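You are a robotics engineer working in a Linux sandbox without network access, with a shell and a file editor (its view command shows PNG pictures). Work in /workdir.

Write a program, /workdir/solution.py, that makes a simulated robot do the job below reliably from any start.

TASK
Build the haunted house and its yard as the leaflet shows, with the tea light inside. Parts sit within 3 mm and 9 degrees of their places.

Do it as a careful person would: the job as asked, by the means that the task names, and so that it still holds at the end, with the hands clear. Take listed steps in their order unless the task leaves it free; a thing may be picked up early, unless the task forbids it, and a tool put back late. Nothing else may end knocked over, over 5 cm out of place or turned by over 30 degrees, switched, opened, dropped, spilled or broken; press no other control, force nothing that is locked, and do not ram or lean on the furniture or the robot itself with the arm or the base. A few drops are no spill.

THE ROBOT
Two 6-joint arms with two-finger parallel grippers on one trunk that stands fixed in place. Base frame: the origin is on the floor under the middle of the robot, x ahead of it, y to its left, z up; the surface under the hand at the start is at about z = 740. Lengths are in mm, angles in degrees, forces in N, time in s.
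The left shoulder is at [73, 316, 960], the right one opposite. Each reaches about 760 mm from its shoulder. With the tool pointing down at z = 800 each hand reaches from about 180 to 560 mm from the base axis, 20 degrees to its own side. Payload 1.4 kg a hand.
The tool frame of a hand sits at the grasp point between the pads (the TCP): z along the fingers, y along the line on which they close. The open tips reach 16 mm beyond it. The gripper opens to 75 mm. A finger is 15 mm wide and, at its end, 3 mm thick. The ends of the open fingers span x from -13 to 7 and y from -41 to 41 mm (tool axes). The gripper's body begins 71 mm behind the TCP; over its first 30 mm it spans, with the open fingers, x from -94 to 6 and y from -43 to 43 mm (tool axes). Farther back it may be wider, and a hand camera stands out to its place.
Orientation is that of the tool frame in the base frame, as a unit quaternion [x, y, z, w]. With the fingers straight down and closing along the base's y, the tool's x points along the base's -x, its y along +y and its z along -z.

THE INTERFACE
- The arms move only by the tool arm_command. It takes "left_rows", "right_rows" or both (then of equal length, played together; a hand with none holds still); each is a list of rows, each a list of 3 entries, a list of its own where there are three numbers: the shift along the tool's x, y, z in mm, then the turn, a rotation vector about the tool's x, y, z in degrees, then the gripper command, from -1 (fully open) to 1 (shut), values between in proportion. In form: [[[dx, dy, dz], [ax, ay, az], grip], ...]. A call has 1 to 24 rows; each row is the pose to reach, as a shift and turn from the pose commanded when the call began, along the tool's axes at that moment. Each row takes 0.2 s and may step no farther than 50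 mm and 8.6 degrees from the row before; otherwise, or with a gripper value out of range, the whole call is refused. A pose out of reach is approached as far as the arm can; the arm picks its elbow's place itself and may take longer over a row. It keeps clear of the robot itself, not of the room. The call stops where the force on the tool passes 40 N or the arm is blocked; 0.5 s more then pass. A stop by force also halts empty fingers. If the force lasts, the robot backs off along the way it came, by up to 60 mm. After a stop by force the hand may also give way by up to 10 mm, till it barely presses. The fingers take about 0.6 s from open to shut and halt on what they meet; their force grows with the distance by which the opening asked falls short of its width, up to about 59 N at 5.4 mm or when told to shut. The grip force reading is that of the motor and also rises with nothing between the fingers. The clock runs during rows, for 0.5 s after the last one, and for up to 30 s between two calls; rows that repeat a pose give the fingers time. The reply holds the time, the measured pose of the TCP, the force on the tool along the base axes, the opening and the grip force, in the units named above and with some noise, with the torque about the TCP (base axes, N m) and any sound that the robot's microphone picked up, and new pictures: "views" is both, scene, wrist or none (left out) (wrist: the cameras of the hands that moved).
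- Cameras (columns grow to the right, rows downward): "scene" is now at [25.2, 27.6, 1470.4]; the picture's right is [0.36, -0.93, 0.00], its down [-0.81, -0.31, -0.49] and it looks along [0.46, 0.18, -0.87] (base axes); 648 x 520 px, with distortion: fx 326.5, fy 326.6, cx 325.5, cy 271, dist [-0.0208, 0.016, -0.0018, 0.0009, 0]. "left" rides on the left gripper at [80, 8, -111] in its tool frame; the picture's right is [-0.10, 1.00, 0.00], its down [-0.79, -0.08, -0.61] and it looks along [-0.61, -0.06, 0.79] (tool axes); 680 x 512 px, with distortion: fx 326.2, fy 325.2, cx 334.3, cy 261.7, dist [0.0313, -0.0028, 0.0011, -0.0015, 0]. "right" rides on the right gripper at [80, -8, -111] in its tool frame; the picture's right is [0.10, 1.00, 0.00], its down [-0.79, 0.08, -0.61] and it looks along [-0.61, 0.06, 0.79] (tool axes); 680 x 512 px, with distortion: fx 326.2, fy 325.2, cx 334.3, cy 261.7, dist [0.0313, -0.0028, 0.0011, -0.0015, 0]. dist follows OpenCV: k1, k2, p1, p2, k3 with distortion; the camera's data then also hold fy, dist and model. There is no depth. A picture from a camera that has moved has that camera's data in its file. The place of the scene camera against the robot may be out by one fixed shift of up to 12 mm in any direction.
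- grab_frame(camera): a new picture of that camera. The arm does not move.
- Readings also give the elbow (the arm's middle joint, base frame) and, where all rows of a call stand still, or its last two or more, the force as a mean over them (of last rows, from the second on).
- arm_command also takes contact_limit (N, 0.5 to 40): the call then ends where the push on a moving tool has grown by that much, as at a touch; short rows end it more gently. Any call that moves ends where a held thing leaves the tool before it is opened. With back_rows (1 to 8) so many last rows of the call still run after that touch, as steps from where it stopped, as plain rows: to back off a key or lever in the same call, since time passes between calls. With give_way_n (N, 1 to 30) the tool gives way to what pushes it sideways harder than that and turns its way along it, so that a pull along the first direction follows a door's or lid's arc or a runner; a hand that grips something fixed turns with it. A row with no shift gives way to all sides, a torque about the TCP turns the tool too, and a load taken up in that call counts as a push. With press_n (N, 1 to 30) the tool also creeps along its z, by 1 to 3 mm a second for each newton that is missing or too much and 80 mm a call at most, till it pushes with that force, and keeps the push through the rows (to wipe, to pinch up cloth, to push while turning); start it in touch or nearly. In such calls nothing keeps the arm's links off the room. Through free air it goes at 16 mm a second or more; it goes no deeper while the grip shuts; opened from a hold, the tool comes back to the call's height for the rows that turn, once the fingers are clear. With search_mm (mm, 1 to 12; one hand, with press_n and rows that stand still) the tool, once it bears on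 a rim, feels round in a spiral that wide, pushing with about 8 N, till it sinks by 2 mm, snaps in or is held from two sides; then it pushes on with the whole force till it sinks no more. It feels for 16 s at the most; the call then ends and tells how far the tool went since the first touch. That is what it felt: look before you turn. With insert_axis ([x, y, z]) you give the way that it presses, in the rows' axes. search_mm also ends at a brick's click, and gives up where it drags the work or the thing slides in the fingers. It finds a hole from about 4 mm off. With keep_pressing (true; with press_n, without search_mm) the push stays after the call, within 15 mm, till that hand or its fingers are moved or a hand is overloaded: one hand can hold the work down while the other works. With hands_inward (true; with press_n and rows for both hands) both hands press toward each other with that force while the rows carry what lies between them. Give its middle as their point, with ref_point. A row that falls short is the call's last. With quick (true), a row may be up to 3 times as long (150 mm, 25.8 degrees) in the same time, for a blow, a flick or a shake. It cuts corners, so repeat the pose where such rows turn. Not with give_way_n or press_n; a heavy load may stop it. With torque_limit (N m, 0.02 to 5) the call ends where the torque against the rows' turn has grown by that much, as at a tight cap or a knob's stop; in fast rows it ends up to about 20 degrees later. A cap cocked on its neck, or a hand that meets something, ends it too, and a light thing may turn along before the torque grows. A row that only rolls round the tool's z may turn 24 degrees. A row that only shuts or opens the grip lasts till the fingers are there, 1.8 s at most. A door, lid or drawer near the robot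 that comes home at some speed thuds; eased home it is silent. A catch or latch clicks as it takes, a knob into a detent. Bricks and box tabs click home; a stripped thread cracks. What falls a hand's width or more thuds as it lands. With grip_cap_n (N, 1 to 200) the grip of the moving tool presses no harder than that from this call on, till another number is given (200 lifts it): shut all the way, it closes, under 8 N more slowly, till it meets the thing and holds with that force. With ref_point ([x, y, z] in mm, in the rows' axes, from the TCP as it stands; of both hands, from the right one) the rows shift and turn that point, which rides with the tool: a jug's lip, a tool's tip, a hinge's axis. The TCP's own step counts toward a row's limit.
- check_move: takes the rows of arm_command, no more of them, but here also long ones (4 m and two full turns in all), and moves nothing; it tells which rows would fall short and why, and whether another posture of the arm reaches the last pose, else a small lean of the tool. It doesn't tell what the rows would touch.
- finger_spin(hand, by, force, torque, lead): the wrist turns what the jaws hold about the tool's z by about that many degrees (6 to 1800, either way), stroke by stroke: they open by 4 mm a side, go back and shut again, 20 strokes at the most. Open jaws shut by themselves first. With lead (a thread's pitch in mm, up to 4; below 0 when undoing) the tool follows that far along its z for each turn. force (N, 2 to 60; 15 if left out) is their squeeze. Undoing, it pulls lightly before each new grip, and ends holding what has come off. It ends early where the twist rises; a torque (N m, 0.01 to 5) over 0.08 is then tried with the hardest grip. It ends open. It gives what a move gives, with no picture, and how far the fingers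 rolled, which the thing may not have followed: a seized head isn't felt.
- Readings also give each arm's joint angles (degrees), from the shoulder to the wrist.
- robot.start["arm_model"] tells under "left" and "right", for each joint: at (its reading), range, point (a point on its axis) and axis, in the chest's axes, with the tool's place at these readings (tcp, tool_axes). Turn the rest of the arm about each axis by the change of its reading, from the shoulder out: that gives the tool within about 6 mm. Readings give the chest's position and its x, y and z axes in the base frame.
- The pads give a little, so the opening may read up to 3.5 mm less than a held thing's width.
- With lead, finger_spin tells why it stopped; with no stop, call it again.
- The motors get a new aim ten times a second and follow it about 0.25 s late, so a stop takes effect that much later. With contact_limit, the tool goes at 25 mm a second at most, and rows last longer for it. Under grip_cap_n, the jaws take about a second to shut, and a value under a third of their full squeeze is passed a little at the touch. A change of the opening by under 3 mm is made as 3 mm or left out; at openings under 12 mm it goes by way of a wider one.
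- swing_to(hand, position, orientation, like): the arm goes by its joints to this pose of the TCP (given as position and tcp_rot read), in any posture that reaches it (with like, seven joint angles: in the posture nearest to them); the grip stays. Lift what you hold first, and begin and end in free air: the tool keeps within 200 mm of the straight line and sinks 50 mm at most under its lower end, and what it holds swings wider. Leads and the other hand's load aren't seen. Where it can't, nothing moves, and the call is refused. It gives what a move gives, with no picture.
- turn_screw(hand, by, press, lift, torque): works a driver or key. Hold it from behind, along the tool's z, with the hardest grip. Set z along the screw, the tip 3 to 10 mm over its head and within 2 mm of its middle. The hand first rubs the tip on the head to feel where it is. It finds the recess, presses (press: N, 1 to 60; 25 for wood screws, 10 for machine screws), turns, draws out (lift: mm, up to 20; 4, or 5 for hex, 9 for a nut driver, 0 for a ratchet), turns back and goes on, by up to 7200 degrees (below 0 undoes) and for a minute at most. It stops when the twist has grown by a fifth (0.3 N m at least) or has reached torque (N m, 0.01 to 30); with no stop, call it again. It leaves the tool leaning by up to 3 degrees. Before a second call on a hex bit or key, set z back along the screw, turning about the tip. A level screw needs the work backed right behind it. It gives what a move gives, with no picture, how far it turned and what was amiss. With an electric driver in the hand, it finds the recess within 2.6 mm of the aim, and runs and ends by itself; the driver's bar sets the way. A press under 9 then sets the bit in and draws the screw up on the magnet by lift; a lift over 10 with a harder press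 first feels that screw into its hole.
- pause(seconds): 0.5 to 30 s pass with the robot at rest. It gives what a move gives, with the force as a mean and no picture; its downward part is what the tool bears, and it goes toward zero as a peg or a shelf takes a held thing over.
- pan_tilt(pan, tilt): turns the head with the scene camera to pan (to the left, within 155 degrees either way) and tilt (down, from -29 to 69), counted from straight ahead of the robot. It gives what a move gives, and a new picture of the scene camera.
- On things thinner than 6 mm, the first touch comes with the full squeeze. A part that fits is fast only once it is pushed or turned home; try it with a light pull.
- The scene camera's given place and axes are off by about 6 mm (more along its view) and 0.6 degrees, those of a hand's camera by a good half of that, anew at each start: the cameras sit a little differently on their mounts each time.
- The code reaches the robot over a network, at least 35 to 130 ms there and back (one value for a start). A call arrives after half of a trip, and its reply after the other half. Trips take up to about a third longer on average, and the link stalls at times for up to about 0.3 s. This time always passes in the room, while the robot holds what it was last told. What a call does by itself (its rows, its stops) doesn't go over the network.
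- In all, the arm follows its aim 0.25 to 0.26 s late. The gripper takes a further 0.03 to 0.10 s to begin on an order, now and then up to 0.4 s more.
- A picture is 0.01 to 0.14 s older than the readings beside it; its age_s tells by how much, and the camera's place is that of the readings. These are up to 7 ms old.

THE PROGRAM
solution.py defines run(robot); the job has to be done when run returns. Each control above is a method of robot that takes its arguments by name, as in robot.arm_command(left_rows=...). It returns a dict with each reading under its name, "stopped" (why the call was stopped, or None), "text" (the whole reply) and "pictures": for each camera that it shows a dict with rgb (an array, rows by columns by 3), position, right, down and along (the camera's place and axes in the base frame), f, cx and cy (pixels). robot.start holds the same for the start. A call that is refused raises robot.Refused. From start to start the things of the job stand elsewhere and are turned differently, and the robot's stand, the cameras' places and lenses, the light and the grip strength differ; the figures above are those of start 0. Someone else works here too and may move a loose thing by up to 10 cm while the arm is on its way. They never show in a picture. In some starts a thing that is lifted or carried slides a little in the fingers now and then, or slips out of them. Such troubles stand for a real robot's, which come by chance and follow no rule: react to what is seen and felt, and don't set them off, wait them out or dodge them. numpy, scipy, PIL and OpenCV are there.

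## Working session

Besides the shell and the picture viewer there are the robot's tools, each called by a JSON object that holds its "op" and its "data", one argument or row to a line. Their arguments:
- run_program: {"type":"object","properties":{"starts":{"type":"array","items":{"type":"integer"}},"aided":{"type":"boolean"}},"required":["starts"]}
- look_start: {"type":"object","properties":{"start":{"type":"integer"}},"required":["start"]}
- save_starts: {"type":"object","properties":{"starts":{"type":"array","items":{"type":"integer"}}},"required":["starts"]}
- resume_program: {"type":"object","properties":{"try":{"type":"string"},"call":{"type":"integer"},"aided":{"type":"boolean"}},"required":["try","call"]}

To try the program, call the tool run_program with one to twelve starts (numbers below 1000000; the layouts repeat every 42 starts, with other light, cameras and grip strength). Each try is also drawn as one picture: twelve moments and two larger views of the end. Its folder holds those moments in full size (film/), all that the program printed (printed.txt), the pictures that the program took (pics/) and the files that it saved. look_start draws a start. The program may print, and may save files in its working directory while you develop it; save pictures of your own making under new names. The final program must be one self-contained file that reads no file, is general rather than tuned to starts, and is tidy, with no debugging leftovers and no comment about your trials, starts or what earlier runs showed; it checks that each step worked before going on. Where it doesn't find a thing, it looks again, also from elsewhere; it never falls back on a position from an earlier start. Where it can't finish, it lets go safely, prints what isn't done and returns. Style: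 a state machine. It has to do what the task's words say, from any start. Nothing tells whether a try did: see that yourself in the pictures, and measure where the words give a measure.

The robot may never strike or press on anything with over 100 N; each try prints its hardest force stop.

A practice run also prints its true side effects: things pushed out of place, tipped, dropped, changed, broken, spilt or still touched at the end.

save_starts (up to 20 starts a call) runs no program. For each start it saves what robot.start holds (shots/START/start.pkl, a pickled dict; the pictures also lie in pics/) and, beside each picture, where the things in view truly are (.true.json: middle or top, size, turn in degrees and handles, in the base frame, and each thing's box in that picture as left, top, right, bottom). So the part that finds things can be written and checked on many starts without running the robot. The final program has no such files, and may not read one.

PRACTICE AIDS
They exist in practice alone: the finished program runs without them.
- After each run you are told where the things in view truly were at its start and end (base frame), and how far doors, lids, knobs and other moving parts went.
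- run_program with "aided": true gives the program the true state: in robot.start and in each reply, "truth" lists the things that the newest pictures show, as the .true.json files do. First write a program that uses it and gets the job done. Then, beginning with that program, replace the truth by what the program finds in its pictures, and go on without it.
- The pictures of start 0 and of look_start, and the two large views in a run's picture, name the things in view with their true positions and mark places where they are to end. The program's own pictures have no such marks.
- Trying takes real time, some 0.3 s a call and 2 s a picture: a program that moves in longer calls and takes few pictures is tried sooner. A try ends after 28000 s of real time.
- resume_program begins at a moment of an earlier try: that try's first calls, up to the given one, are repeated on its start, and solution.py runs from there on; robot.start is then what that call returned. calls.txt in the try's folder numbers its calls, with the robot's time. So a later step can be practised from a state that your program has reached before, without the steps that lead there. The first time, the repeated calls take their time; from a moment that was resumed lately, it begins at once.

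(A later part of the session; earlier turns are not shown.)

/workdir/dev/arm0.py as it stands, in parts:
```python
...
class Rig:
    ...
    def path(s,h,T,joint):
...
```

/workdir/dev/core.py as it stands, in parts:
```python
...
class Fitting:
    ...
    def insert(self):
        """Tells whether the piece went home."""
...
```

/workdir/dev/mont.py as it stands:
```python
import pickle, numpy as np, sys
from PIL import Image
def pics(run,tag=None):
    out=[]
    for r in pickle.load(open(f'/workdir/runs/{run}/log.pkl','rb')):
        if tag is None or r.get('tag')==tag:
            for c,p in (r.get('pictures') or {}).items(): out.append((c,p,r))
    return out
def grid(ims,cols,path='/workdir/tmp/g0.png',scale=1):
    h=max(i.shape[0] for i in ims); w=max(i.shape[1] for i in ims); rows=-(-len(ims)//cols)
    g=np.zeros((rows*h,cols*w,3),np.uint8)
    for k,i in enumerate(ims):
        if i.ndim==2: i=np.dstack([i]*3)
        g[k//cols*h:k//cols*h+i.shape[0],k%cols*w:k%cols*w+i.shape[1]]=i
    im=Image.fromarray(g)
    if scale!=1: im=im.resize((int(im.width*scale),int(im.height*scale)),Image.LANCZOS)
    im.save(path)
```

View /workdir/runs/057_start813/film.png

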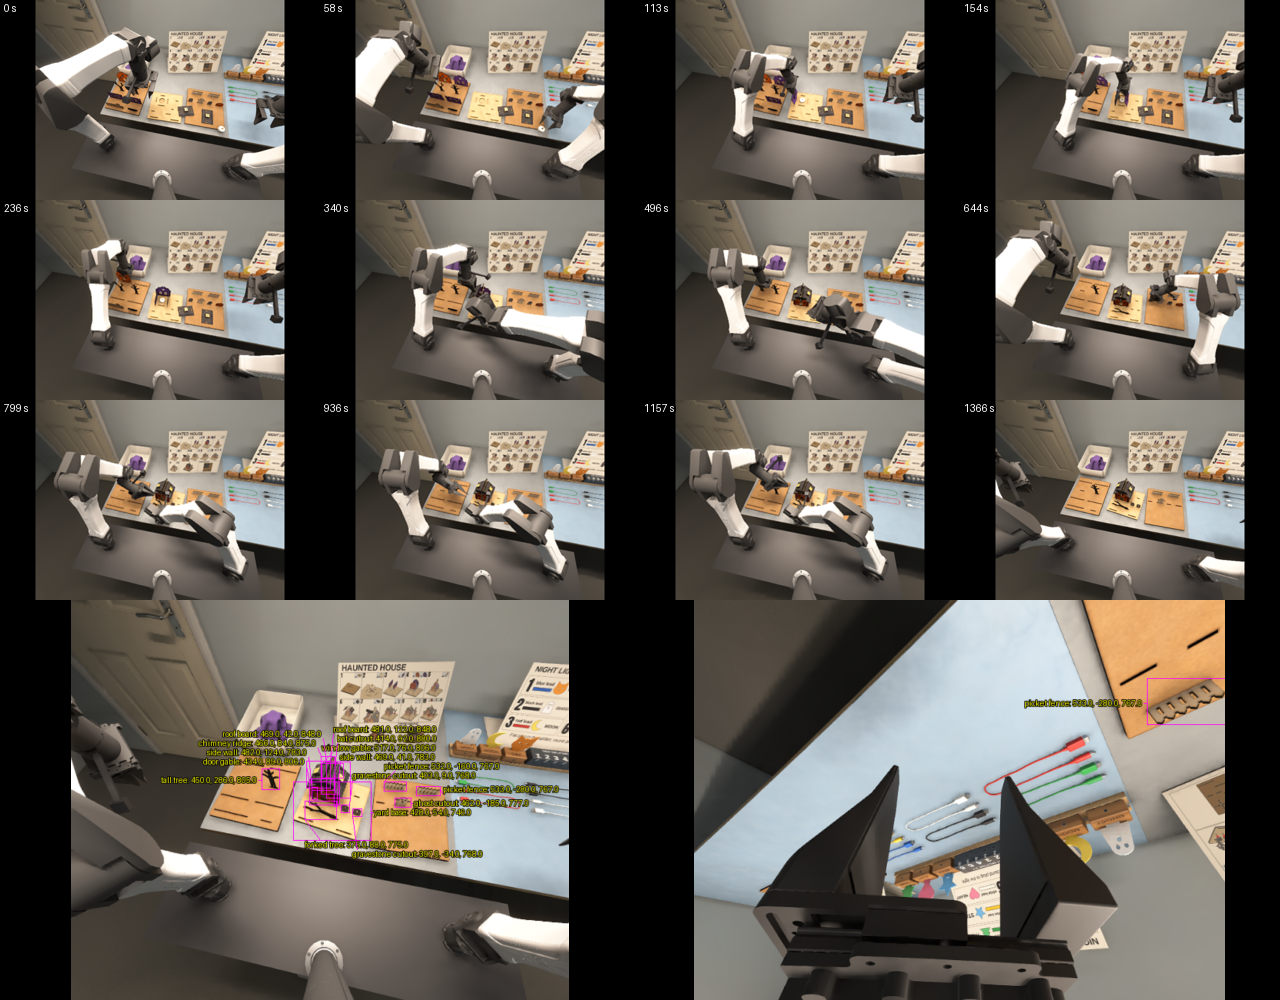

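```bash
cd /workdir; sed -n 2066,2505p solution.py
```

```text
def rubbing(phase, force):
    """A sideways force that goes round a figure of eight once while the phase goes from 0 to 1."""
    return force * np.array([0.6 * math.sin(4 * math.pi * phase), math.sin(2 * math.pi * phase), 0])


class Hand:
    """One hand at work on one thing."""

    def __init__(self, finder, side, name, grasp):
        self.finder, self.belief, self.arms, self.eyes = finder, finder.belief, finder.arms, finder.eyes
        self.side, self.name, self.grasp = side, name, grasp
        self.watched_from = []  # the directions from which the other hand has looked at the held piece

    def holds(self):
        return self.belief.things[self.name].parent == self.side

    def grips(self):
        return abs(self.belief.arms[self.side].opening + 1 - self.grasp.width) < 1.8 + 0.07 * self.grasp.width

    def check_grip(self):
        if not self.grips():
            raise Trouble(f"the {self.name} is not between the fingers")

    def tool_for(self, pose):
        """Where the tool is when the held piece is at this pose."""
        return pose @ inv(self.belief.local(self.name))

    def ways_out(self, tool, axis, lean):
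        """The ways in reach from a grasp to free air, along the fingers and then up: cost, lack of room and poses."""
        room, opening = Room(self.belief), (1 - self.arms.grips[self.side]) * FULL_OPENING / 2
        for back, up in itertools.product((0, 18, BACK_OFF, 45, 60, 85), (0, 25, 50, 80, 110)):
            corner = tool @ shift(z=-back) @ turn(axis, lean)
            way = [corner, shift(z=up) @ corner]
            postures = self.belief.postures(self.side, np.array([drawn_in(self.side, pose, 3) for pose in way]))
            spare, stretch = self.belief.slack(self.side, postures).min(), max(0.0, EASY_ELBOW + 4 - postures[:, 2].min())
            if back + up > 30 and spare > 0:
                passed = np.array(between(tool, corner, 12) + between(*way, 12))
                free = room.clearance(self.side, passed, [opening], alone=True)
                lack = stretch + 1.5 * max(0.0, 18 - free[-1]) + 6 * max(0.0, 2.5 - spare)
                effort = math.hypot(back, up) / 8 + 1.2 * up / 50 + abs(lean) * (0.6 if back else 3)
                yield effort + lack - 5 * min(free.min(), 4), lack, way

    def way_out(self, tool):
        """The best of them; the hand leans on its way only where room or reach is lacking."""
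        ways = list(self.ways_out(tool, 0, 0))
        for angle in (4, 9):
            if not ways or min(ways, key=lambda entry: entry[0])[1] > 3:
                ways += [way for axis in (0, 1) for lean in (angle, -angle) for way in self.ways_out(tool, axis, lean)]
        if not ways:
            raise NoRoute(f"no way to or from the {self.name}")
        return min(ways, key=lambda entry: entry[0])[2]

    @property
    def carrier(self):
        """The board that the thing stands in, or the loose thing itself."""
        return self.belief.things[self.name].parent or self.name

    def sight(self):
        """Find the thing and its board in the hand's own picture; gives the carrier's fit, or its own if that is out of view."""
        picture = self.eyes.take(self.side)
        self.eyes.fingers(picture)
        if self.carrier in LOOSE:
            self.finder.boards_in(picture)
        fit = self.eyes.find(picture, self.carrier, LOOSE_MOVES if self.carrier in LOOSE else BOARD_MOVES, without=self.name)
        if (fit or fit is None) and self.carrier != self.name:
            own = (self.eyes.find if self.name in LOOSE else self.eyes.find_standing)(picture, self.name)
            return fit or own
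        return fit

    def take_hold(self, lean):
        def grip():
            return self.belief.pose(self.name) @ turn(0, lean) @ self.grasp.pose

        self.arms.set_opening(self.side, jaw_gap(self.grasp, True))
        planned = grip()
        corner, start = self.way_out(planned)
        self.arms.go(self.side, start, [corner, planned])
        if not self.sight():
            raise Missing(self.carrier)
        if gap(planned, grip())[0] > 12:
            raise Trouble(f"the {self.name} has moved")
        in_line, corner, planned = grip() @ inv(planned) @ np.array([start, corner, planned])
        with suppress(NoRoute):
            self.arms.settle(self.side, in_line, (9.0, 2.0, 9.0), tries=2)
        self.arms.slide(self.side, corner, planned)
        fit = self.sight()
        if fit is not None and fit.share < 0.35 or gap(planned, grip())[0] > 9:
            self.arms.slide(self.side, corner, start)
            raise Missing(self.carrier)
        if gap(self.belief.pose(self.side), grip())[0] < 18:
            self.arms.settle(self.side, grip(), (2.0, 0.9, 2.0))
        if gap(self.belief.pose(self.side), grip())[0] > 10:
            self.arms.slide(self.side, corner, start)
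            raise Trouble(f"the hand is held up at the {self.name}")
        self.arms.jaws(self.side, 0, grip_cap_n=SOFT_GRIP if self.name == "tea light" else FULL_GRIP)
        self.check_grip()

    def attach(self):
        """The pads have centred the piece and set it square between them."""
        off = untwist(inv(self.belief.pose(self.side)) @ self.belief.pose(self.name) @ self.grasp.pose)
        self.belief.put(self.name, self.side, twist(off * (1, 0, 1, 0, 1, 0)) @ inv(self.grasp.pose), [0] * 6)
        self.belief.loosen(self.name, IN_FINGERS, self.grasp.pose)

    def board_stays(self, board):
        fit = self.eyes.thing(self.eyes.take(self.side), board)
        return fit is None or fit.share > 0.45

    def draw_out(self, spot, depth):
        """Lift the piece straight out of its joint, rocking it if it binds. Tells whether it came; else it is put back."""
        start, piece = self.belief.pose(self.side), self.belief.pose(self.name)
        up = (self.belief.pose(spot.board) @ spot.place)[:3, 2] if spot.board else np.array([0, 0, 1.0])

        def rise(height):
            self.arms.slide(self.side, shift(*height * up) @ start, step=6)
            self.check_grip()
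            return (self.belief.pose(self.side) - start)[:3, 3] @ up

        for sideways in (0, 0.8, 1.5):
            if sideways:
                self.arms.play(self.side, [self.arms.bearing(
                    self.side, shift(*part * depth * up) @ start, piece[:3, :3] @ rubbing(2 * part, sideways) + 1.5 * up,
                    piece[:3, 3]) for part in np.linspace(0, 1, 24)])
            short = depth + HOVER - rise(depth + HOVER)
            doubtful = spot.joint == "slot" and depth > 5 and short > 1.5
            if spot.joint == "flat" or short < 5.3 and (not doubtful or self.board_stays(spot.board)):
                return True
            if rise(0) > 4.5:  # it had come out, and now stands on the board
                rise(depth + HOVER)
                return True
        return False

    def get_clear(self, spot):
        """Lift the piece off a joint, if it is still at it."""
        if spot.board:
            x, y, z = (inv(self.belief.pose(spot.board) @ spot.place) @ self.belief.pose(self.name))[:3, 3]
            if math.hypot(x, y) < 15 and z < spot.stroke + 6:
                self.draw_out(spot, spot.stroke - z)

    def set_down(self):
        """Lower the piece onto whatever is under it, and let go."""
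        tools = np.array([shift(z=-depth) @ self.belief.pose(self.side) for depth in range(0, 400, 4)])
        self.arms.slide(self.side, tools[np.argmax(Room(self.belief).clearance(self.side, tools) < 2)])
        self.let_go()
        self.belief.attach(self.name, None, LAID)
        self.withdraw()

    def let_go(self):
        self.arms.relax(self.side)
        self.arms.jaws(self.side, jaw_gap(self.grasp, False), grip_cap_n=FULL_GRIP)

    def withdraw(self):
        self.arms.slide(self.side, *self.way_out(self.belief.pose(self.side)), step=12)

    def leave(self, spot, pose):
        """Let go of the piece, which sits at a spot, and draw the hand back."""
        self.let_go()
        if spot.joint == "flat":
            pose = self.belief.pose(self.name)
            self.belief.put(self.name, None, flat(*pose[:2, 3], TOP, heading(pose)), LAID)
        else:
            self.belief.put(self.name, spot.board, pose, SEATED)
        self.withdraw()

    def drag(self, board, goal):
        """Slide a board over the table."""
        here, riders = self.belief.pose(board), Room(self.belief).lying_on(board)
        hold, pull = inv(here) @ self.belief.pose(self.side), unit(goal[:3, 3] - here[:3, 3])
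        force = (2.0 if board == "base" else 4.0) * pull + (0, 0, 0.7)
        self.arms.play(self.side, [self.arms.bearing(self.side, pose @ hold, force, pose[:3, 3])
                                   for pose in [here] + between(here, goal, 10, 2.5)])
        short = (goal @ hold - self.belief.pose(self.side))[:2, 3]
        if 4 < norm(short) < 20:
            with suppress(NoRoute):
                self.arms.play(self.side, ramp(self.arms.aims[self.side], shift(*short) @ self.arms.aims[self.side], 3))
        self.let_go()
        moved = self.belief.pose(self.side) @ inv(hold)
        self.belief.put(board, None, flat(*moved[:2, 3], TOP, heading(moved)), [2.5, 2.5, 0.1, 0.05, 0.05, 1.5])
        for name in riders:
            self.belief.put(name, None, self.belief.pose(board) @ inv(here) @ self.belief.pose(name), LOOSE_MOVES)
        self.withdraw()


class Fitting:
    """A held piece is fitted at a spot, watched by the other hand's camera."""

    def __init__(self, hand, spot, pose, manner):
        self.hand, self.spot, self.pose, self.manner = hand, spot, pose, manner
        self.belief, self.arms, self.eyes = hand.belief, hand.arms, hand.eyes
        self.side, self.name, self.watcher = hand.side, hand.name, None
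        self.edge, self.draw, self.lean = hooking(spot.joint, manner) if manner else (np.zeros(3), 1, 0.0)
        self.aim = (LANDING + (SLIP_ON_SLOPE * pose[2, 0], 0)) * bool(manner)
        self.dipped = -0.6 if spot.joint == "slot" else SUNK

    def seat(self):
        """Where the piece is to end; a cross-lap follows the pieces that it goes onto."""
        belief, mouth, offset = self.belief, self.pose @ shift(z=self.spot.stroke), np.zeros(3)
        for mate in self.spot.mates:
            moved = inv(mouth) @ belief.local(mate) @ inv(belief.things[mate].nominal) @ mouth
            offset[:2] += np.clip(moved[:2, 3], -2.5, 2.5) / len(self.spot.mates)
        if self.name == "bat":  # a push on the ridge's outer end would lever it up
            offset[1] += 0.8 * self.pose[1, 1]
        return belief.pose(self.spot.board) @ self.pose @ shift(*offset)

    def state(self):
        """The piece's offsets and turns from its seat."""
        return untwist(inv(self.seat()) @ self.belief.pose(self.name))

    def tool(self, relative):
        return self.hand.tool_for(self.seat() @ relative)

    def leaning(self, along, across, height, lean=90.0):
        """The piece's pose with its leading edge so far from the joint's mouth."""
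        return shift(z=self.spot.stroke) @ leaning(self.edge, np.clip(self.lean, -lean, lean), (along, across * self.draw, height))

    def leading(self, state):
        """How far the leading edge is from the joint's mouth."""
        return (apply(twist(state), [self.edge])[0] - self.edge - (0, 0, self.spot.stroke)) * (1, self.draw, 1)

    def engaged(self):
        """Whether the piece is so deep in a cross-lap that it might take its mates along if it were drawn out."""
        state = self.state()
        return self.spot.joint == "lap" and state[2] < self.spot.stroke / 2 - 3 and norm(state[:2]) < 9

    def push(self, relative, press, sideways=(0, 0, 0), point=(0, 0, 0), way=(0, 0, 0)):
        """The command that holds the piece at a pose and has it push; on a slope, it presses more downward than inward."""
        seat = self.seat()
        force = seat[:3, :3] @ sideways - press * unit(seat[:3, 2] + (0, 0, 1))
        return self.arms.bearing(self.side, self.tool(relative), force, apply(seat @ relative, [point])[0], seat[:3, :3] @ way)

    def bear(self, across, press, pull, way):
        """The command under which the leading edge, so far across from where it is, presses and pulls on its way."""
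        axes = self.seat()[:3, :3] * (1, self.draw, 1)
        move = shift(*across * axes[:, 1])
        return self.arms.bearing(self.side, move @ self.belief.pose(self.side), axes @ (0, pull, -press),
                                 apply(move @ self.belief.pose(self.name), [self.edge])[0], axes @ way)

    def arrive(self):
        self.arms.go(self.side, self.tool(self.leaning(*self.aim, HOVER)), [self.tool(np.eye(4))])
        self.hand.check_grip()

    def post_watcher(self):
        """The other hand goes where it sees the piece's face and the board from a new side, clear of all that is to come."""
        def direction(tool):
            return unit((tool @ camera_mount(other))[:3, 3] - middle)

        other, piece, seated = OTHER[self.side], self.belief.pose(self.name), self.tool(np.eye(4))
        busy = np.array([self.belief.pose(self.side), seated, seated @ shift(z=-60), shift(z=70) @ seated])
        middle = apply(np.array([piece, self.seat()]), SKINS[kind_of(self.name)]).mean((0, 1))
        views = self.eyes.best_views(other, middle, [self.name, self.name, self.spot.board], (160, 360),
                                     facing=None if self.name in LOOSE else piece[:3, 1])
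        views.sort(key=lambda view: any(direction(view) @ old > 0.96 for old in self.hand.watched_from))
        self.watcher = None
        for view in views[:8]:
            if Room(self.belief).suppose(other, view).from_other_arm(self.side, busy).min() > 10:
                try:
                    self.arms.travel(other, self.arms.posture_for(other, view))
                    self.watcher = other
                    self.hand.watched_from.append(direction(view))
                    return
                except NoRoute:
                    continue

    def look(self):
        """Pictures of the piece and its joint; tells by how many cameras the board and the piece were seen."""
        seen = Counter()
        for camera in filter(None, (self.watcher, self.side)):
            picture = self.eyes.take(camera)
            slips = 6 * SLIPS if camera == self.watcher or self.name in ROOFS else None
            seen["board"] += bool(self.eyes.find(picture, self.spot.board, BOARD_MOVES))
            for mate in self.spot.mates:
                self.eyes.find(picture, mate)
            seen[camera] += bool(self.eyes.find(picture, self.name, slips, self.hand.grasp.pose))
        return seen

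    def measure(self, from_elsewhere):
        """Make sure of where the piece sits in the fingers and where its joint is."""
        self.belief.loosen(self.name, SLIPS, self.hand.grasp.pose)
        self.belief.loosen(self.spot.board, NUDGED)
        for attempt in range(3):
            if attempt or from_elsewhere or self.watcher is None:
                self.post_watcher()
            seen = self.look()
            if seen["board"] and (seen[self.watcher] or seen[self.side] and (attempt or self.name in LOOSE)):
                return
        if not seen["board"]:
            raise Missing(self.spot.board)

    def glance(self):
        """The state as the cameras show it while the piece is pressed, and arm and pads have given a little."""
        belief, board = self.belief, self.spot.board
        pictures = [self.eyes.take(camera) for camera in (self.watcher, self.side) if camera]
        belief.loosen(board, 0.7 * NUDGED)
        for picture in pictures[:-1]:
            self.eyes.find(picture, board, BOARD_MOVES)
        unstrained = belief.x.copy(), belief.P.copy()
        belief.loosen((self.side, "wobble"), FLEX)
        belief.loosen(self.name, PAD_GIVE, self.hand.grasp.pose)
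        self.eyes.find(pictures[-1], board)
        for picture in pictures:
            self.eyes.find(picture, self.name, 6 * SLIPS if picture.camera == self.watcher else None, self.hand.grasp.pose)
        state = self.state()
        belief.x, belief.P = unstrained
        return state

    def hover(self, relative, tolerance):
        self.arms.slide(self.side, self.tool(relative))
        self.arms.settle(self.side, self.tool(relative), tolerance, self.belief.local(self.name) @ shift(*self.edge), 3)

    def follow(self, *legs):
        """Go through commands, each reached in its number of rows. They may lie beyond the arm's reach."""
        aims = [self.arms.aims[self.side]]
        for aim, rows in legs:
            aims += ramp(aims[-1], aim, rows)
        with suppress(NoRoute):
            self.arms.play(self.side, aims[1:])
        self.hand.check_grip()

    def wiggle(self, relative, press, sideways):
        """Press, and rub round."""
        self.follow(*((self.push(relative @ turn(2, 0.9 * math.cos(6 * math.pi * phase)), press, rubbing(phase, sideways)), 1)
                      for phase in np.linspace(0, 1, 13)))

    def sweep(self, height, first):
        """Slide the piece's foot to and fro across its slot, first so far, under a light press."""
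        self.follow(*((self.push(shift(0, way, height), press, (0, 1.7 * way, 0), way=(0, 3 * way, -1)), rows)
                      for way, press, rows in ((0, 1.3, 2), (first, 1.3, 5), (-first, 1.3, 9), (0, self.press, 4))))

    def land(self):
        """Set the leading edge down in the joint's mouth; gives its height. If it misses, lift it and aim off."""
        for highest in (1.5, 1.5, 2.5, 2.5):
            self.hover(self.leaning(*self.aim, 3.5), (1.3, 1.3, 2.0))
            self.arms.slide(self.side, self.tool(self.leaning(*self.aim, -2.7)), step=2.5)
            along, across, height = self.leading(self.glance())
            landed = abs(along) < 1.45 and -3.7 < across < -0.3 and height < highest
            if landed or height < self.dipped and abs(along) < 2.0 and across < 1.2:
                return height
            lag = self.leading(self.state())[:2] - self.aim
            self.aim = np.clip(self.aim - 0.75 * ((along, across) - LANDING - 0.4 * lag), LANDING - 4.5, LANDING + 4.5)
        return None

    def hook(self, height):
        """Draw the leading edge, lightly pressed, against the joint's far wall; tells whether it has caught there."""
        down, onward = (0, 0, -3), (0, 3, 1.5)
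        for pull in (1.2, 2.0, 2.8):
            if height < SUNK:
                break
            before, drawn = self.leading(self.state())[2], self.bear(2.5, 1.1, pull, onward)
            self.follow((self.bear(0, 1.2, 0, down), 2), (drawn, 4), (drawn, 1), (self.bear(2.5, 2.6, pull / 2, down), 3))
            along, across, height = (0, 0, -3) if self.leading(self.state())[2] < before - 2.2 else self.leading(self.glance())
            if abs(along) > 2.7 or across > 3:
                return False
            if self.spot.joint == "slot" and across > -1.1:  # a slot is too narrow for a leaning edge to sink far
                return across < 1.5
        return height < self.dipped

    def right(self):
        """Turn the piece upright about its leading edge."""
        pull = np.array([0, 1.3 * self.draw, 0])
        self.follow((self.push(self.leaning(0, 0.3, -2.5), 2.2, pull, self.edge), 2),
                    (self.push(self.leaning(0, 0.3, -4, 3.0), 2.7, pull / 2, self.edge), 6), (self.push(np.eye(4), self.press), 4))

    def lower(self):
        """Lower the piece in short steps; where it is held up, centre it anew, or rub it in."""
        stroke, stalls = self.spot.stroke, 0
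        if not self.engaged():
            self.hover(shift(z=stroke + 4), (0.9, 0.7, 2.5))
        while self.state()[2] > 1.5:
            wanted = max(self.state()[2] - 9, -2.0)
            self.arms.slide(self.side, self.tool(shift(z=wanted)), step=5)
            self.hand.check_grip()
            _, across, height = self.state()[:3]
            if height < 1.5 or height < wanted + 3.5 and abs(across) < 3.2:
                continue
            stalls, (_, across, seen) = stalls + 1, self.glance()[:3]
            if seen < 1.6 or stalls > MOST_STALLS:
                return seen < 1.6
            if self.name in GABLES and seen < TAB + 2.5 and stalls % 2:
                self.sweep(height, -math.copysign(0.85 + 0.15 * stalls, across))
            elif seen < stroke - 4 and (seen < TAB + 2.5 and abs(across) < 2.5 or stalls % 3 == 0):
                self.wiggle(shift(z=height), self.press, 0.3 * self.press + 0.35 * min(stalls, 4))
            else:
                eased = shift(z=height + np.clip(abs(across), 3, 6))
                self.hover(eased, 9.0)
                self.belief.loosen(self.spot.board, NUDGED)
                self.look()
                self.hover(eased, (0.6, 0.6, 2.5))
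        return True

    @property
    def press(self):
        return 1.5 if self.name == "bat" else 2.8

    def press_home(self):
        """Rub the piece down till it is seen to be home."""
        highest, widest = {"recess": (5.5, 4.0), "flat": (3.0, 8.0)}.get(self.spot.joint, (1.6, 3.0))
        for sideways in (0.4, 0.6, 0):
            seen = self.glance()
            missed = self.manner and seen[2] > self.spot.stroke - 1 and (self.spot.joint != "slot" or norm(seen[:2]) > 1.8)
            if seen[2] < highest or not sideways or missed:
                return seen[2] < highest and norm(seen[:2]) < widest
            self.wiggle(np.eye(4), self.press, sideways * self.press)

    def insert(self):
        """Tells whether the piece went home."""
        if self.spot.joint == "flat":
            self.arms.slide(self.side, self.tool(np.eye(4)), step=5)
            self.follow((self.push(np.eye(4), self.press), 4))
        elif self.manner:
            height = self.land()
            if height is None or not self.hook(height):
                return False
            self.right()
        elif not self.lower():
            return False
        return self.press_home()

    def back_out(self):
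        """Take the piece off its joint, upright and centred so that it does not bind; tells whether it came.

        Deep in a cross-lap it is only eased.
        """
        height = self.state()[2]
        if self.engaged():
            self.arms.slide(self.side, self.tool(shift(z=height + 2)))
            return True
        if height < self.spot.stroke - 2.5:
            self.arms.slide(self.side, self.tool(shift(z=height)))
        if not self.hand.draw_out(self.spot, max(self.spot.stroke - self.state()[2], -9)):
            return False
        self.arms.slide(self.side, self.tool(self.leaning(*self.aim, HOVER)))
        return True


# --------------------------------------------------------------------------
# The job, as a state machine
# --------------------------------------------------------------------------

MOST_TROUBLES, MOST_FITTINGS, MOST_INSPECTIONS = 8, 3, 3
```

```bash
cd /workdir; cat > tmp/m.py <<'E'
import sys,glob,os; sys.path.insert(0,'/workdir/dev')
from mont import *
from PIL import ImageDraw
d='/workdir/runs/057_start813/pics/'
ps=sorted(glob.glob(d+'*.png'),key=lambda n:int(os.path.basename(n).split('_')[0]))
a,b=int(sys.argv[1]),int(sys.argv[2])
ims=[]
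for n in ps:
    k=int(os.path.basename(n).split('_')[0])
    if a<=k<=b:
        im=Image.open(n).convert('RGB').resize((400,301)); ImageDraw.Draw(im).text((4,4),os.path.basename(n),fill=(255,255,0)); ims.append(np.array(im))
print(len(ims)); grid(ims[:25],5)
E
awk '{print $1,$2,substr($4,1,4)}' runs/057_start813/calls.txt | sed -n '335,380p' | tr '\n' ';'; python tmp/m.py 355 412
```

```text
335 485.9 grab;336 489.7 arm_;337 489.7 grab;338 492.5 arm_;339 492.5 grab;340 493.9 arm_;341 494.9 arm_;342 496.0 arm_;343 497.6 arm_;344 500.6 arm_;345 506.1 arm_;346 510.5 arm_;347 510.6 grab;348 511.1 grab;349 512.8 arm_;350 513.7 arm_;351 515.1 arm_;352 515.1 grab;353 515.2 grab;354 516.9 arm_;355 517.9 arm_;356 519.2 arm_;357 519.2 grab;358 519.3 grab;359 522.6 arm_;360 522.7 grab;361 522.8 grab;362 526.5 arm_;363 526.5 grab;364 526.6 grab;365 528.4 arm_;366 529.5 arm_;367 532.5 arm_;368 532.5 grab;369 533.0 grab;370 537.5 arm_;371 538.8 arm_;372 538.9 grab;373 544.1 arm_;374 547.8 arm_;375 547.8 grab;376 551.2 arm_;377 551.2 grab;378 552.9 arm_;379 554.1 arm_;380 555.0 arm_;20
```

View /workdir/tmp/g0.png

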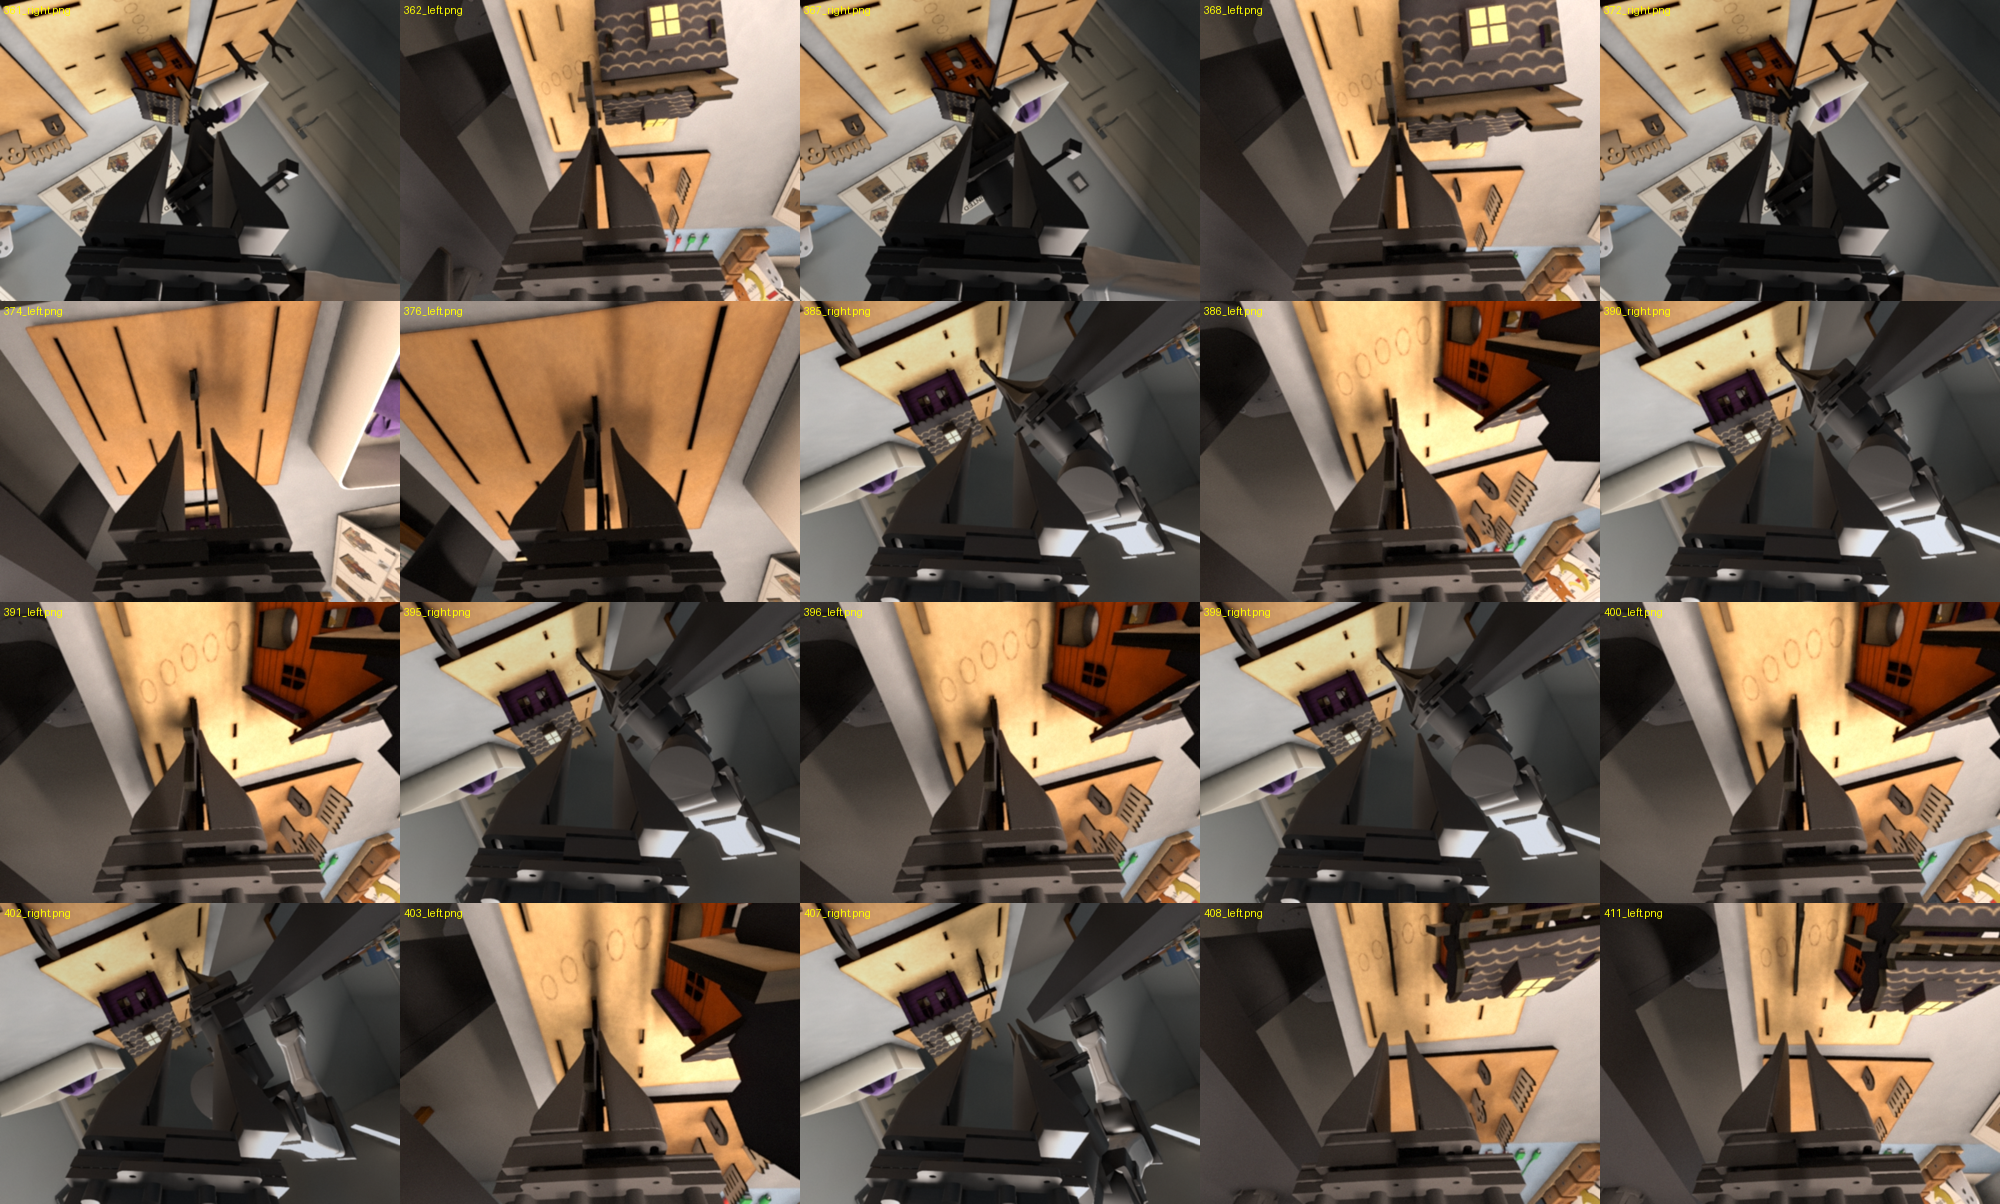

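```bash
cd /workdir; sed -n 462,536p solution.py; sed -n 1596,1660p solution.py; sed -n 1692,1722p solution.py; sed -n 322,340p solution.py
```

```text
@dataclass(eq=False)
class Spot:
    """Somewhere for a piece to sit."""
    board: str
    place: np.ndarray  # in the board's frame
    joint: str = "slot"  # or "lap", "pegs", "recess", "flat"
    stroke: float = TAB  # from where the piece first meets its mates to its place
    mates: tuple = ()


def rack_slots(rack, places):
    return {name: Spot(rack, flat(x, y, -RACK_DEPTH, yaw), "slot", RACK_DEPTH) for name, (x, y, yaw) in places.items()}


STOCK = rack_slots("left rack", {
    "door gable": (-68, 105, 0), "window gable": (68, 105, 0), "forked tree": (-60, 20, 0), "tall tree": (60, 20, 0),
    "left wall": (-68, -55, 0), "right wall": (68, -55, 0), "ridge": (-54.3, -120, 180), "bat": (80, -120, 0),
}) | rack_slots("right rack", {
    "left gravestone": (-105, 30, 0), "ghost": (-35, 30, 0), "right gravestone": (30, 30, 0), "pumpkin": (98, 30, 0),
    "left fence": (-60, 100, 0), "right fence": (60, 100, 0)})

RACKS, WALLS, GABLES = ("left rack", "right rack"), ("left wall", "right wall"), ("window gable", "door gable")
BOARDS, LYING = ("base",) + RACKS, Spot(None, np.eye(4), "flat", 0)
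ROOFS = ("left roof board", "right roof board")
LOOSE, TOP_HEAVY = ROOFS + ("tea light",), ("forked tree", "tall tree", "bat")
ON_SLOPE = turn(1, ROOF_SLOPE) @ shift(x=40.3)
LEAFLET = {  # in the order of its steps
    "tea light": Spot("base", flat(*HOUSE, -RECESS_DEPTH, 0), "recess", RECESS_DEPTH),
    "left wall": Spot("base", flat(-77, 42, -TAB, 90)),
    "right wall": Spot("base", flat(7, 42, -TAB, 90)),
    "window gable": Spot("base", flat(-35, 84, -TAB, 0), "lap", 70, WALLS),
    "door gable": Spot("base", flat(-35, 0, -TAB, 0), "lap", 70, WALLS),
    "ridge": Spot("base", flat(-35, 32, 92.2, -90), "lap", 22.8, GABLES),
    "left roof board": Spot("base", flat(*HOUSE, 118.7, 180) @ ON_SLOPE, "pegs", 7.0, GABLES),
    "right roof board": Spot("base", flat(*HOUSE, 118.7, 0) @ ON_SLOPE, "pegs", 7.0, GABLES),
    "bat": Spot("base", flat(-35, -20, 107.6, 0), "lap", 23.6, ("ridge",)),
    "forked tree": Spot("base", flat(74, 55, -TAB, 0)),
    "tall tree": Spot("base", flat(74, 55, 0, 90), "lap", 57.3, ("forked tree",)),
    "left gravestone": Spot("base", flat(48, -18, -TAB, 0)),
    "right gravestone": Spot("base", flat(92, -18, -TAB, 0)),
    "pumpkin": Spot("base", flat(22, -58, -TAB, 0)),
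    "ghost": Spot("base", flat(-85, -52, -TAB, 0)),
    "left fence": Spot("base", flat(-70, -96, -TAB, 0)),
    "right fence": Spot("base", flat(70, -96, -TAB, 0)),
}


def poses_at(spot, name):
    """The poses, in the board's frame, in which a piece sits rightly at a spot."""
    if kind_of(name) == "tea light":
        yaws = range(0, 360, 45)
    else:
        yaws = (0,) if spot is LEAFLET[name] and kind_of(name) in ("ridge", "roof board") else (0, 180)
    return [spot.place @ turn(2, yaw) for yaw in yaws]


def half_foot(name):
    """Half the length of the part of a plate that stands in a slot."""
    outline = SHAPES[kind_of(name)][0].outline
    return outline[outline[:, 1] < 3, 0].max()


FINGERTIP, PAD = 15.5, 5.0  # beyond the tool's point
PAD_PLACES = {  # where the middle of the pads may lie on each plate, the best first
    "wall": [(0, 56)], "door gable": [(0, 95), (0, 75)], "window gable": [(0, 102), (0, 66)],
    "ridge": [(-10, 24), (10, 24)], "bat": [(-14, 26), (14, 26)], "forked tree": [(0, 48), (0, 56), (0, 36)],
    "tall tree": [(0, 88), (0, 98)], "fence": [(0, 29)], "ghost": [(0, 46), (0, 55), (0, 34)],
    "pumpkin": [(0, 30), (0, 35)], "gravestone": [(0, 31), (0, 38)],
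}
EDGE_PLACES = {  # x, z, width
    "gravestone": (0, 27, 27.0), "forked tree": (0, 40, 18.8), "tall tree": (0, 55, 19.0), "ghost": (0, 23, 34.8),
    "ridge": (-35, 59.8, 24.0), "pumpkin": (0, 25, 50.0)}


class Ways:
    """The ways to take a piece to its place: directly, or by setting it down once where it can be held anew."""

    def __init__(self, room, spots, name):
        self.room, self.spots, self.name, source = room, spots, name, spots[name]
        source = replace(source, place=inv(room.poses.get(source.board, np.eye(4))) @ room.poses[name])
        self.source = self.stations(source, source.place, True)
        self.goal = [station for pose in poses_at(LEAFLET[name], name) for station in self.stations(LEAFLET[name], pose, False)]

    def stations(self, spot, pose, taking):
        return [Station(self.room, self.name, hand, spot, pose, taking) for hand in SIDE]

    def to_goal(self, starts):
        """A plate keeps the face that it showed in its rack to the front, if that comes cheap."""
        return [(start, end, FLIP_COST * (self.name not in LOOSE and end.pose[:3, 0] @ end.spot.place[:3, 0] < 0))
                for start in starts for end in self.goal]

    def stops(self):
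        """Free spots where the piece can be set down for a while, those that both hands reach well first."""
        room, name = self.room, self.name
        taken = [spot for other, spot in self.spots.items() if other != name]
        spots = LAY_BYS if name in LOOSE else [
            spot for owner, spot in [*LEAFLET.items(), *STOCK.items()]
            if spot.joint == "slot" and spot is not LEAFLET[name] and spot not in taken and half_foot(owner) >= half_foot(name)
            and (spot.board == "base" or owner == name or name not in TOP_HEAVY)]
        for spot in sorted(spots, key=lambda spot: norm((room.poses[spot.board] @ spot.place)[:2, 3] - (330, 0))):
            for pose in poses_at(spot, name):
                skin = apply(room.poses[spot.board] @ pose, SKINS[kind_of(name)]) + (0, 0, 4)
                if room.distances(skin, [name, spot.board]).min() > 3:
                    yield spot, pose

    def by_stop(self, tried=(), bar=NO_WAY, onward=True):
        """The best hop to a stop. A thing that is to stay there a while is rather not left on the base."""
        best = None
        for spot, pose in self.stops():
            extra = STOP_COST * (4 if spot.board == "base" and not onward else 1)
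            first = best_hop(itertools.product(self.source, self.stations(spot, pose, False), [extra]), bar, tried)
            rest = first and onward and best_hop(self.to_goal(self.stations(spot, pose, True)), bar - first.cost)
            if rest or first and not onward:
                best = replace(first, cost=first.cost + (rest.cost if rest else 0))
                bar = best.cost - 1
                if bar < STOP_COST + 2.5:
                    break
        return best

    def best(self, tried=()):
        """The first hop of the best way, with the cost of the whole way; None if there is none."""
        direct = best_hop(self.to_goal(self.source), tried=tried)
        if direct and direct.cost < STOP_COST + 3 or not (self.served(self.source) and self.served(self.goal)):
            return direct
        return self.by_stop(tried, direct.cost - 1 if direct else NO_WAY) or direct

    @staticmethod
    def served(stations, bar=NO_WAY):
        """Whether any grasp will do at one end of the way."""
        return best_hop(((station, station, 0) for station in stations), 2 * bar) is not None

    def estimate(self, moves):
        """A quick and hopeful guess of the cost, if some boards were moved."""
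        def by_hand(stations):
            costs = [station.costs(moves.get(station.spot.board)) for station in stations]
            return np.reshape(costs, (-1, len(SIDE), len(costs[0]))).min(0)

        habit = np.array([grasp.cost for grasp in self.source[0].grasps])
        source, goal = by_hand(self.source) + habit, by_hand(self.goal)
    def next_hop(self, name, tried, aside=False):
        ways = Ways(Room(self.belief), self.spots, name)
        hop = ways.by_stop(tried, onward=False) if aside else ways.best(tried)
        if hop is None:
            raise NoWay(f"no way to move the {name}")
        return hop

    def end_for(self, hop, misfits):
        """Where a held piece goes, and in which manner.

        As planned if that is still free, in reach and has not failed twice; else to its place or to a stop.
        """
        ways, hand = Ways(Room(self.belief), self.spots, hop.end.name), hop.end.hand
        stops = (station for spot, pose in ways.stops() for station in ways.stations(spot, pose, False))
        blocked = self.in_the_way(ways.name) and LEAFLET[ways.name]
        for end in itertools.chain(ways.stations(hop.end.spot, hop.end.pose, False), ways.goal, stops):
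            failed = [manner for spot, manner in misfits if spot is end.spot]
            if end.hand == hand and len(failed) < 2 and end.spot is not blocked:
                end.measure(hop.index)
                if np.isfinite(end.costs()[hop.index]):
                    return end, end.manner(hop.index, failed)
        return hop.end, hop.end.manner(hop.index)

    def in_the_way(self, name):
        """A loose thing that lies where this piece is to go, or None."""
        room = Room(self.belief)
        skin = apply(room.poses["base"] @ LEAFLET[name].place, SKINS[kind_of(name)])
        for other in (other for other in self.lying() if other != name):
            if room.distances(skin + (0, 0, 15), [thing for thing in room.poses if thing != other]).min() < 8:
                return other
        return None
        (24.2, 104.2), (3.4, 122.7), (2.3, 120.7), (2.3, 110.7)]), holes=holes)


SHAPES = {
    "wall": plate(mirrored(tab(19) + [(54, TAB), (54, 77.7)] + slit(42, 77.7, 42.4)[::-1])),
    "door gable": gable(23, [[(-10.7, 13.5), (10.7, 13.5)] + arc(0, 44.5, 10.7, 10.7, 0, 180, 7)]),
    "window gable": gable(15, [circle(0, 85.7, 9.2, 14)]),
    "ridge": plate([(-63.5, 0)] + slit(-52, 0, 10.8) + slit(32, 0, 10.8) + [(63.5, 0), (63.5, 39)]
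                   + slit(52, 39, 27.2)[::-1]
                   + [p for x in (30.8, 16.5, 2.2, -12.1) for p in ((x + 4.3, 39), (x, 44.5), (x - 4.3, 39))]
                   + [(-26, 39), (-26, 56.6), (-23, 56.6), (-23, 63), (-47, 63), (-47, 56.6), (-44, 56.6),
                      (-44, 39), (-63.5, 39)]),
    "bat": plate(mirrored(slit(0, 0, 11.8)[3:] + [
        (8.3, 0), (11, 11.4), (19.4, 9.2), (23.4, 16), (31.8, 15), (36.8, 24.4), (28.2, 36.6), (16.4, 37.8),
        (9.2, 31.4), (7.2, 42), (3, 35.8)]), "dark"),
    "forked tree": plate(mirrored(tab(10) + [
        (15.5, TAB), (9.4, 20.5), (9.4, 57.5), (24, 77), (32, 83), (34.3, 86.5), (32, 89.5), (25, 87), (25, 109),
        (21, 111), (17.5, 109), (17, 80), (6.5, 65.5), (3.8, 65), (2.3, 62), (2.3, 37.5)]), "dark"),
    "tall tree": plate(mirrored(slit(0, 0, 30.5)[3:] + [
```

```bash
cd /workdir; cat > tmp/m2.py <<'E'
import sys,glob,os; sys.path.insert(0,'/workdir/dev')
from mont import *
d='/workdir/runs/057_start813/pics/'
ims=[np.array(Image.open(d+n+'.png').convert('RGB').crop((200,0,480,220)).resize((560,440),Image.LANCZOS)) for n in ['402_right','407_right','403_left','408_left']]
grid(ims,4)
E
python tmp/m2.py; cat dev/plan.py | head -60; ls dev/lay | head -3
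```

```text
"""planning only: pieces are teleported"""
from fake import *
def plan(k,seed=0,show=False):
    R=Fake(k,seed); J=R.job=Job(R); B=J.belief; W=R.W; B.x[:len(W.x)-W.x.size]=B.x[:0]
    for key in B.blocks:
        if isinstance(key,tuple): B.x[B.blocks[key]]=W.x[W.blocks[key]]
    for n in SEARCHES: B.put(n,None,W.pose(n),[1]*6)
    for h in SIDE: B.arms[h].joints=PARKED; B.arms[h].reading=forward(h,PARKED)
    J.finder.fence_in(); P=J.planner; t0=time.process_time(); notes=[]; b0=B.pose('base'); todo=list(J.todo)
    def do(h):
        sp=h.end.spot; J.spots[h.start.name]=sp
        if sp.joint=='flat': B.put(h.start.name,None,B.pose(sp.board)@h.end.pose,[1]*6); notes.append(f'@{sp.board[0]}{sp.place[0,3]:.0f},{sp.place[1,3]:.0f}')
        else: B.put(h.start.name,sp.board,h.end.pose,[1]*6)
    def short(n): return ''.join(w[0] for w in n.split()[:-1])+n.split()[-1][:5]
    def arrange(todo):
        for _ in range(8):
            sl=P.rack_slide(todo,J.finder.front) or P.base_slide(todo,J.finder.front)
            if sl is None: break
            board,goal,hop=sl.board,sl.goal,P.handle(sl)
            for _ in range(3):
                for n in P.swept(sl): do(P.next_hop(n,[],aside=True)); notes.append('aside:'+short(n))
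            d=goal[:2,3]-B.pose(board)[:2,3]; notes.append(f'{short(board)}({d[0]:.0f},{d[1]:.0f},{heading(inv(B.pose(board))@goal):.0f};{short(hop.start.name)}{hop.cost:.0f})')
            for n in Room(B).lying_on(board): B.put(n,None,goal@inv(B.pose(board))@B.pose(n),[1]*6)
            B.put(board,None,goal,[1]*6); P.slid[board]+=1
    try: arrange(todo)
    except Trouble as e: notes.append('FAIL '+str(e))
    t1=time.process_time()
    for j,name in enumerate(todo):
        again=False
        for i in range(5):
            try:
                o=P.in_the_way(name); h=P.next_hop(o or name,[],aside=bool(o)); do(h)
            except Trouble as e:
                if again: notes.append('FAIL:'+short(name)); break
                again=True; notes.append('|')
                try: arrange(todo[j:])
                except Trouble as e: notes.append('FAIL '+str(e))
                continue
            if h.end.spot is LEAFLET[name]:
                if 4<h.start.grasps[h.index].width and name not in LOOSE: notes.append('E:'+short(name))
                sk=slack(B.postures(h.end.hand,h.end.tools[h.index])).min(1).max()
                if sk<4.5: notes.append(f'<{short(name)} slack {sk:.1f}>')
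                if h.cost>6: notes.append(f'{short(name)}={h.cost:.0f}')
                break
            notes.append(('aside:'+short(o)) if o else f'stop:{short(name)}{h.cost:.0f}')
        else: notes.append('FAIL:loop')
    print(f'{k:2d} base {b0[0,3]:.0f},{b0[1,3]:.0f},{heading(b0):.0f} front {J.finder.front:.0f} cpu {t1-t0:.0f}+{time.process_time()-t1:.0f}',*notes,flush=True)
    return J
if __name__=='__main__':
    for a in sys.argv[1:]: plan(int(a))
0.pkl
1.pkl
10.pkl
```

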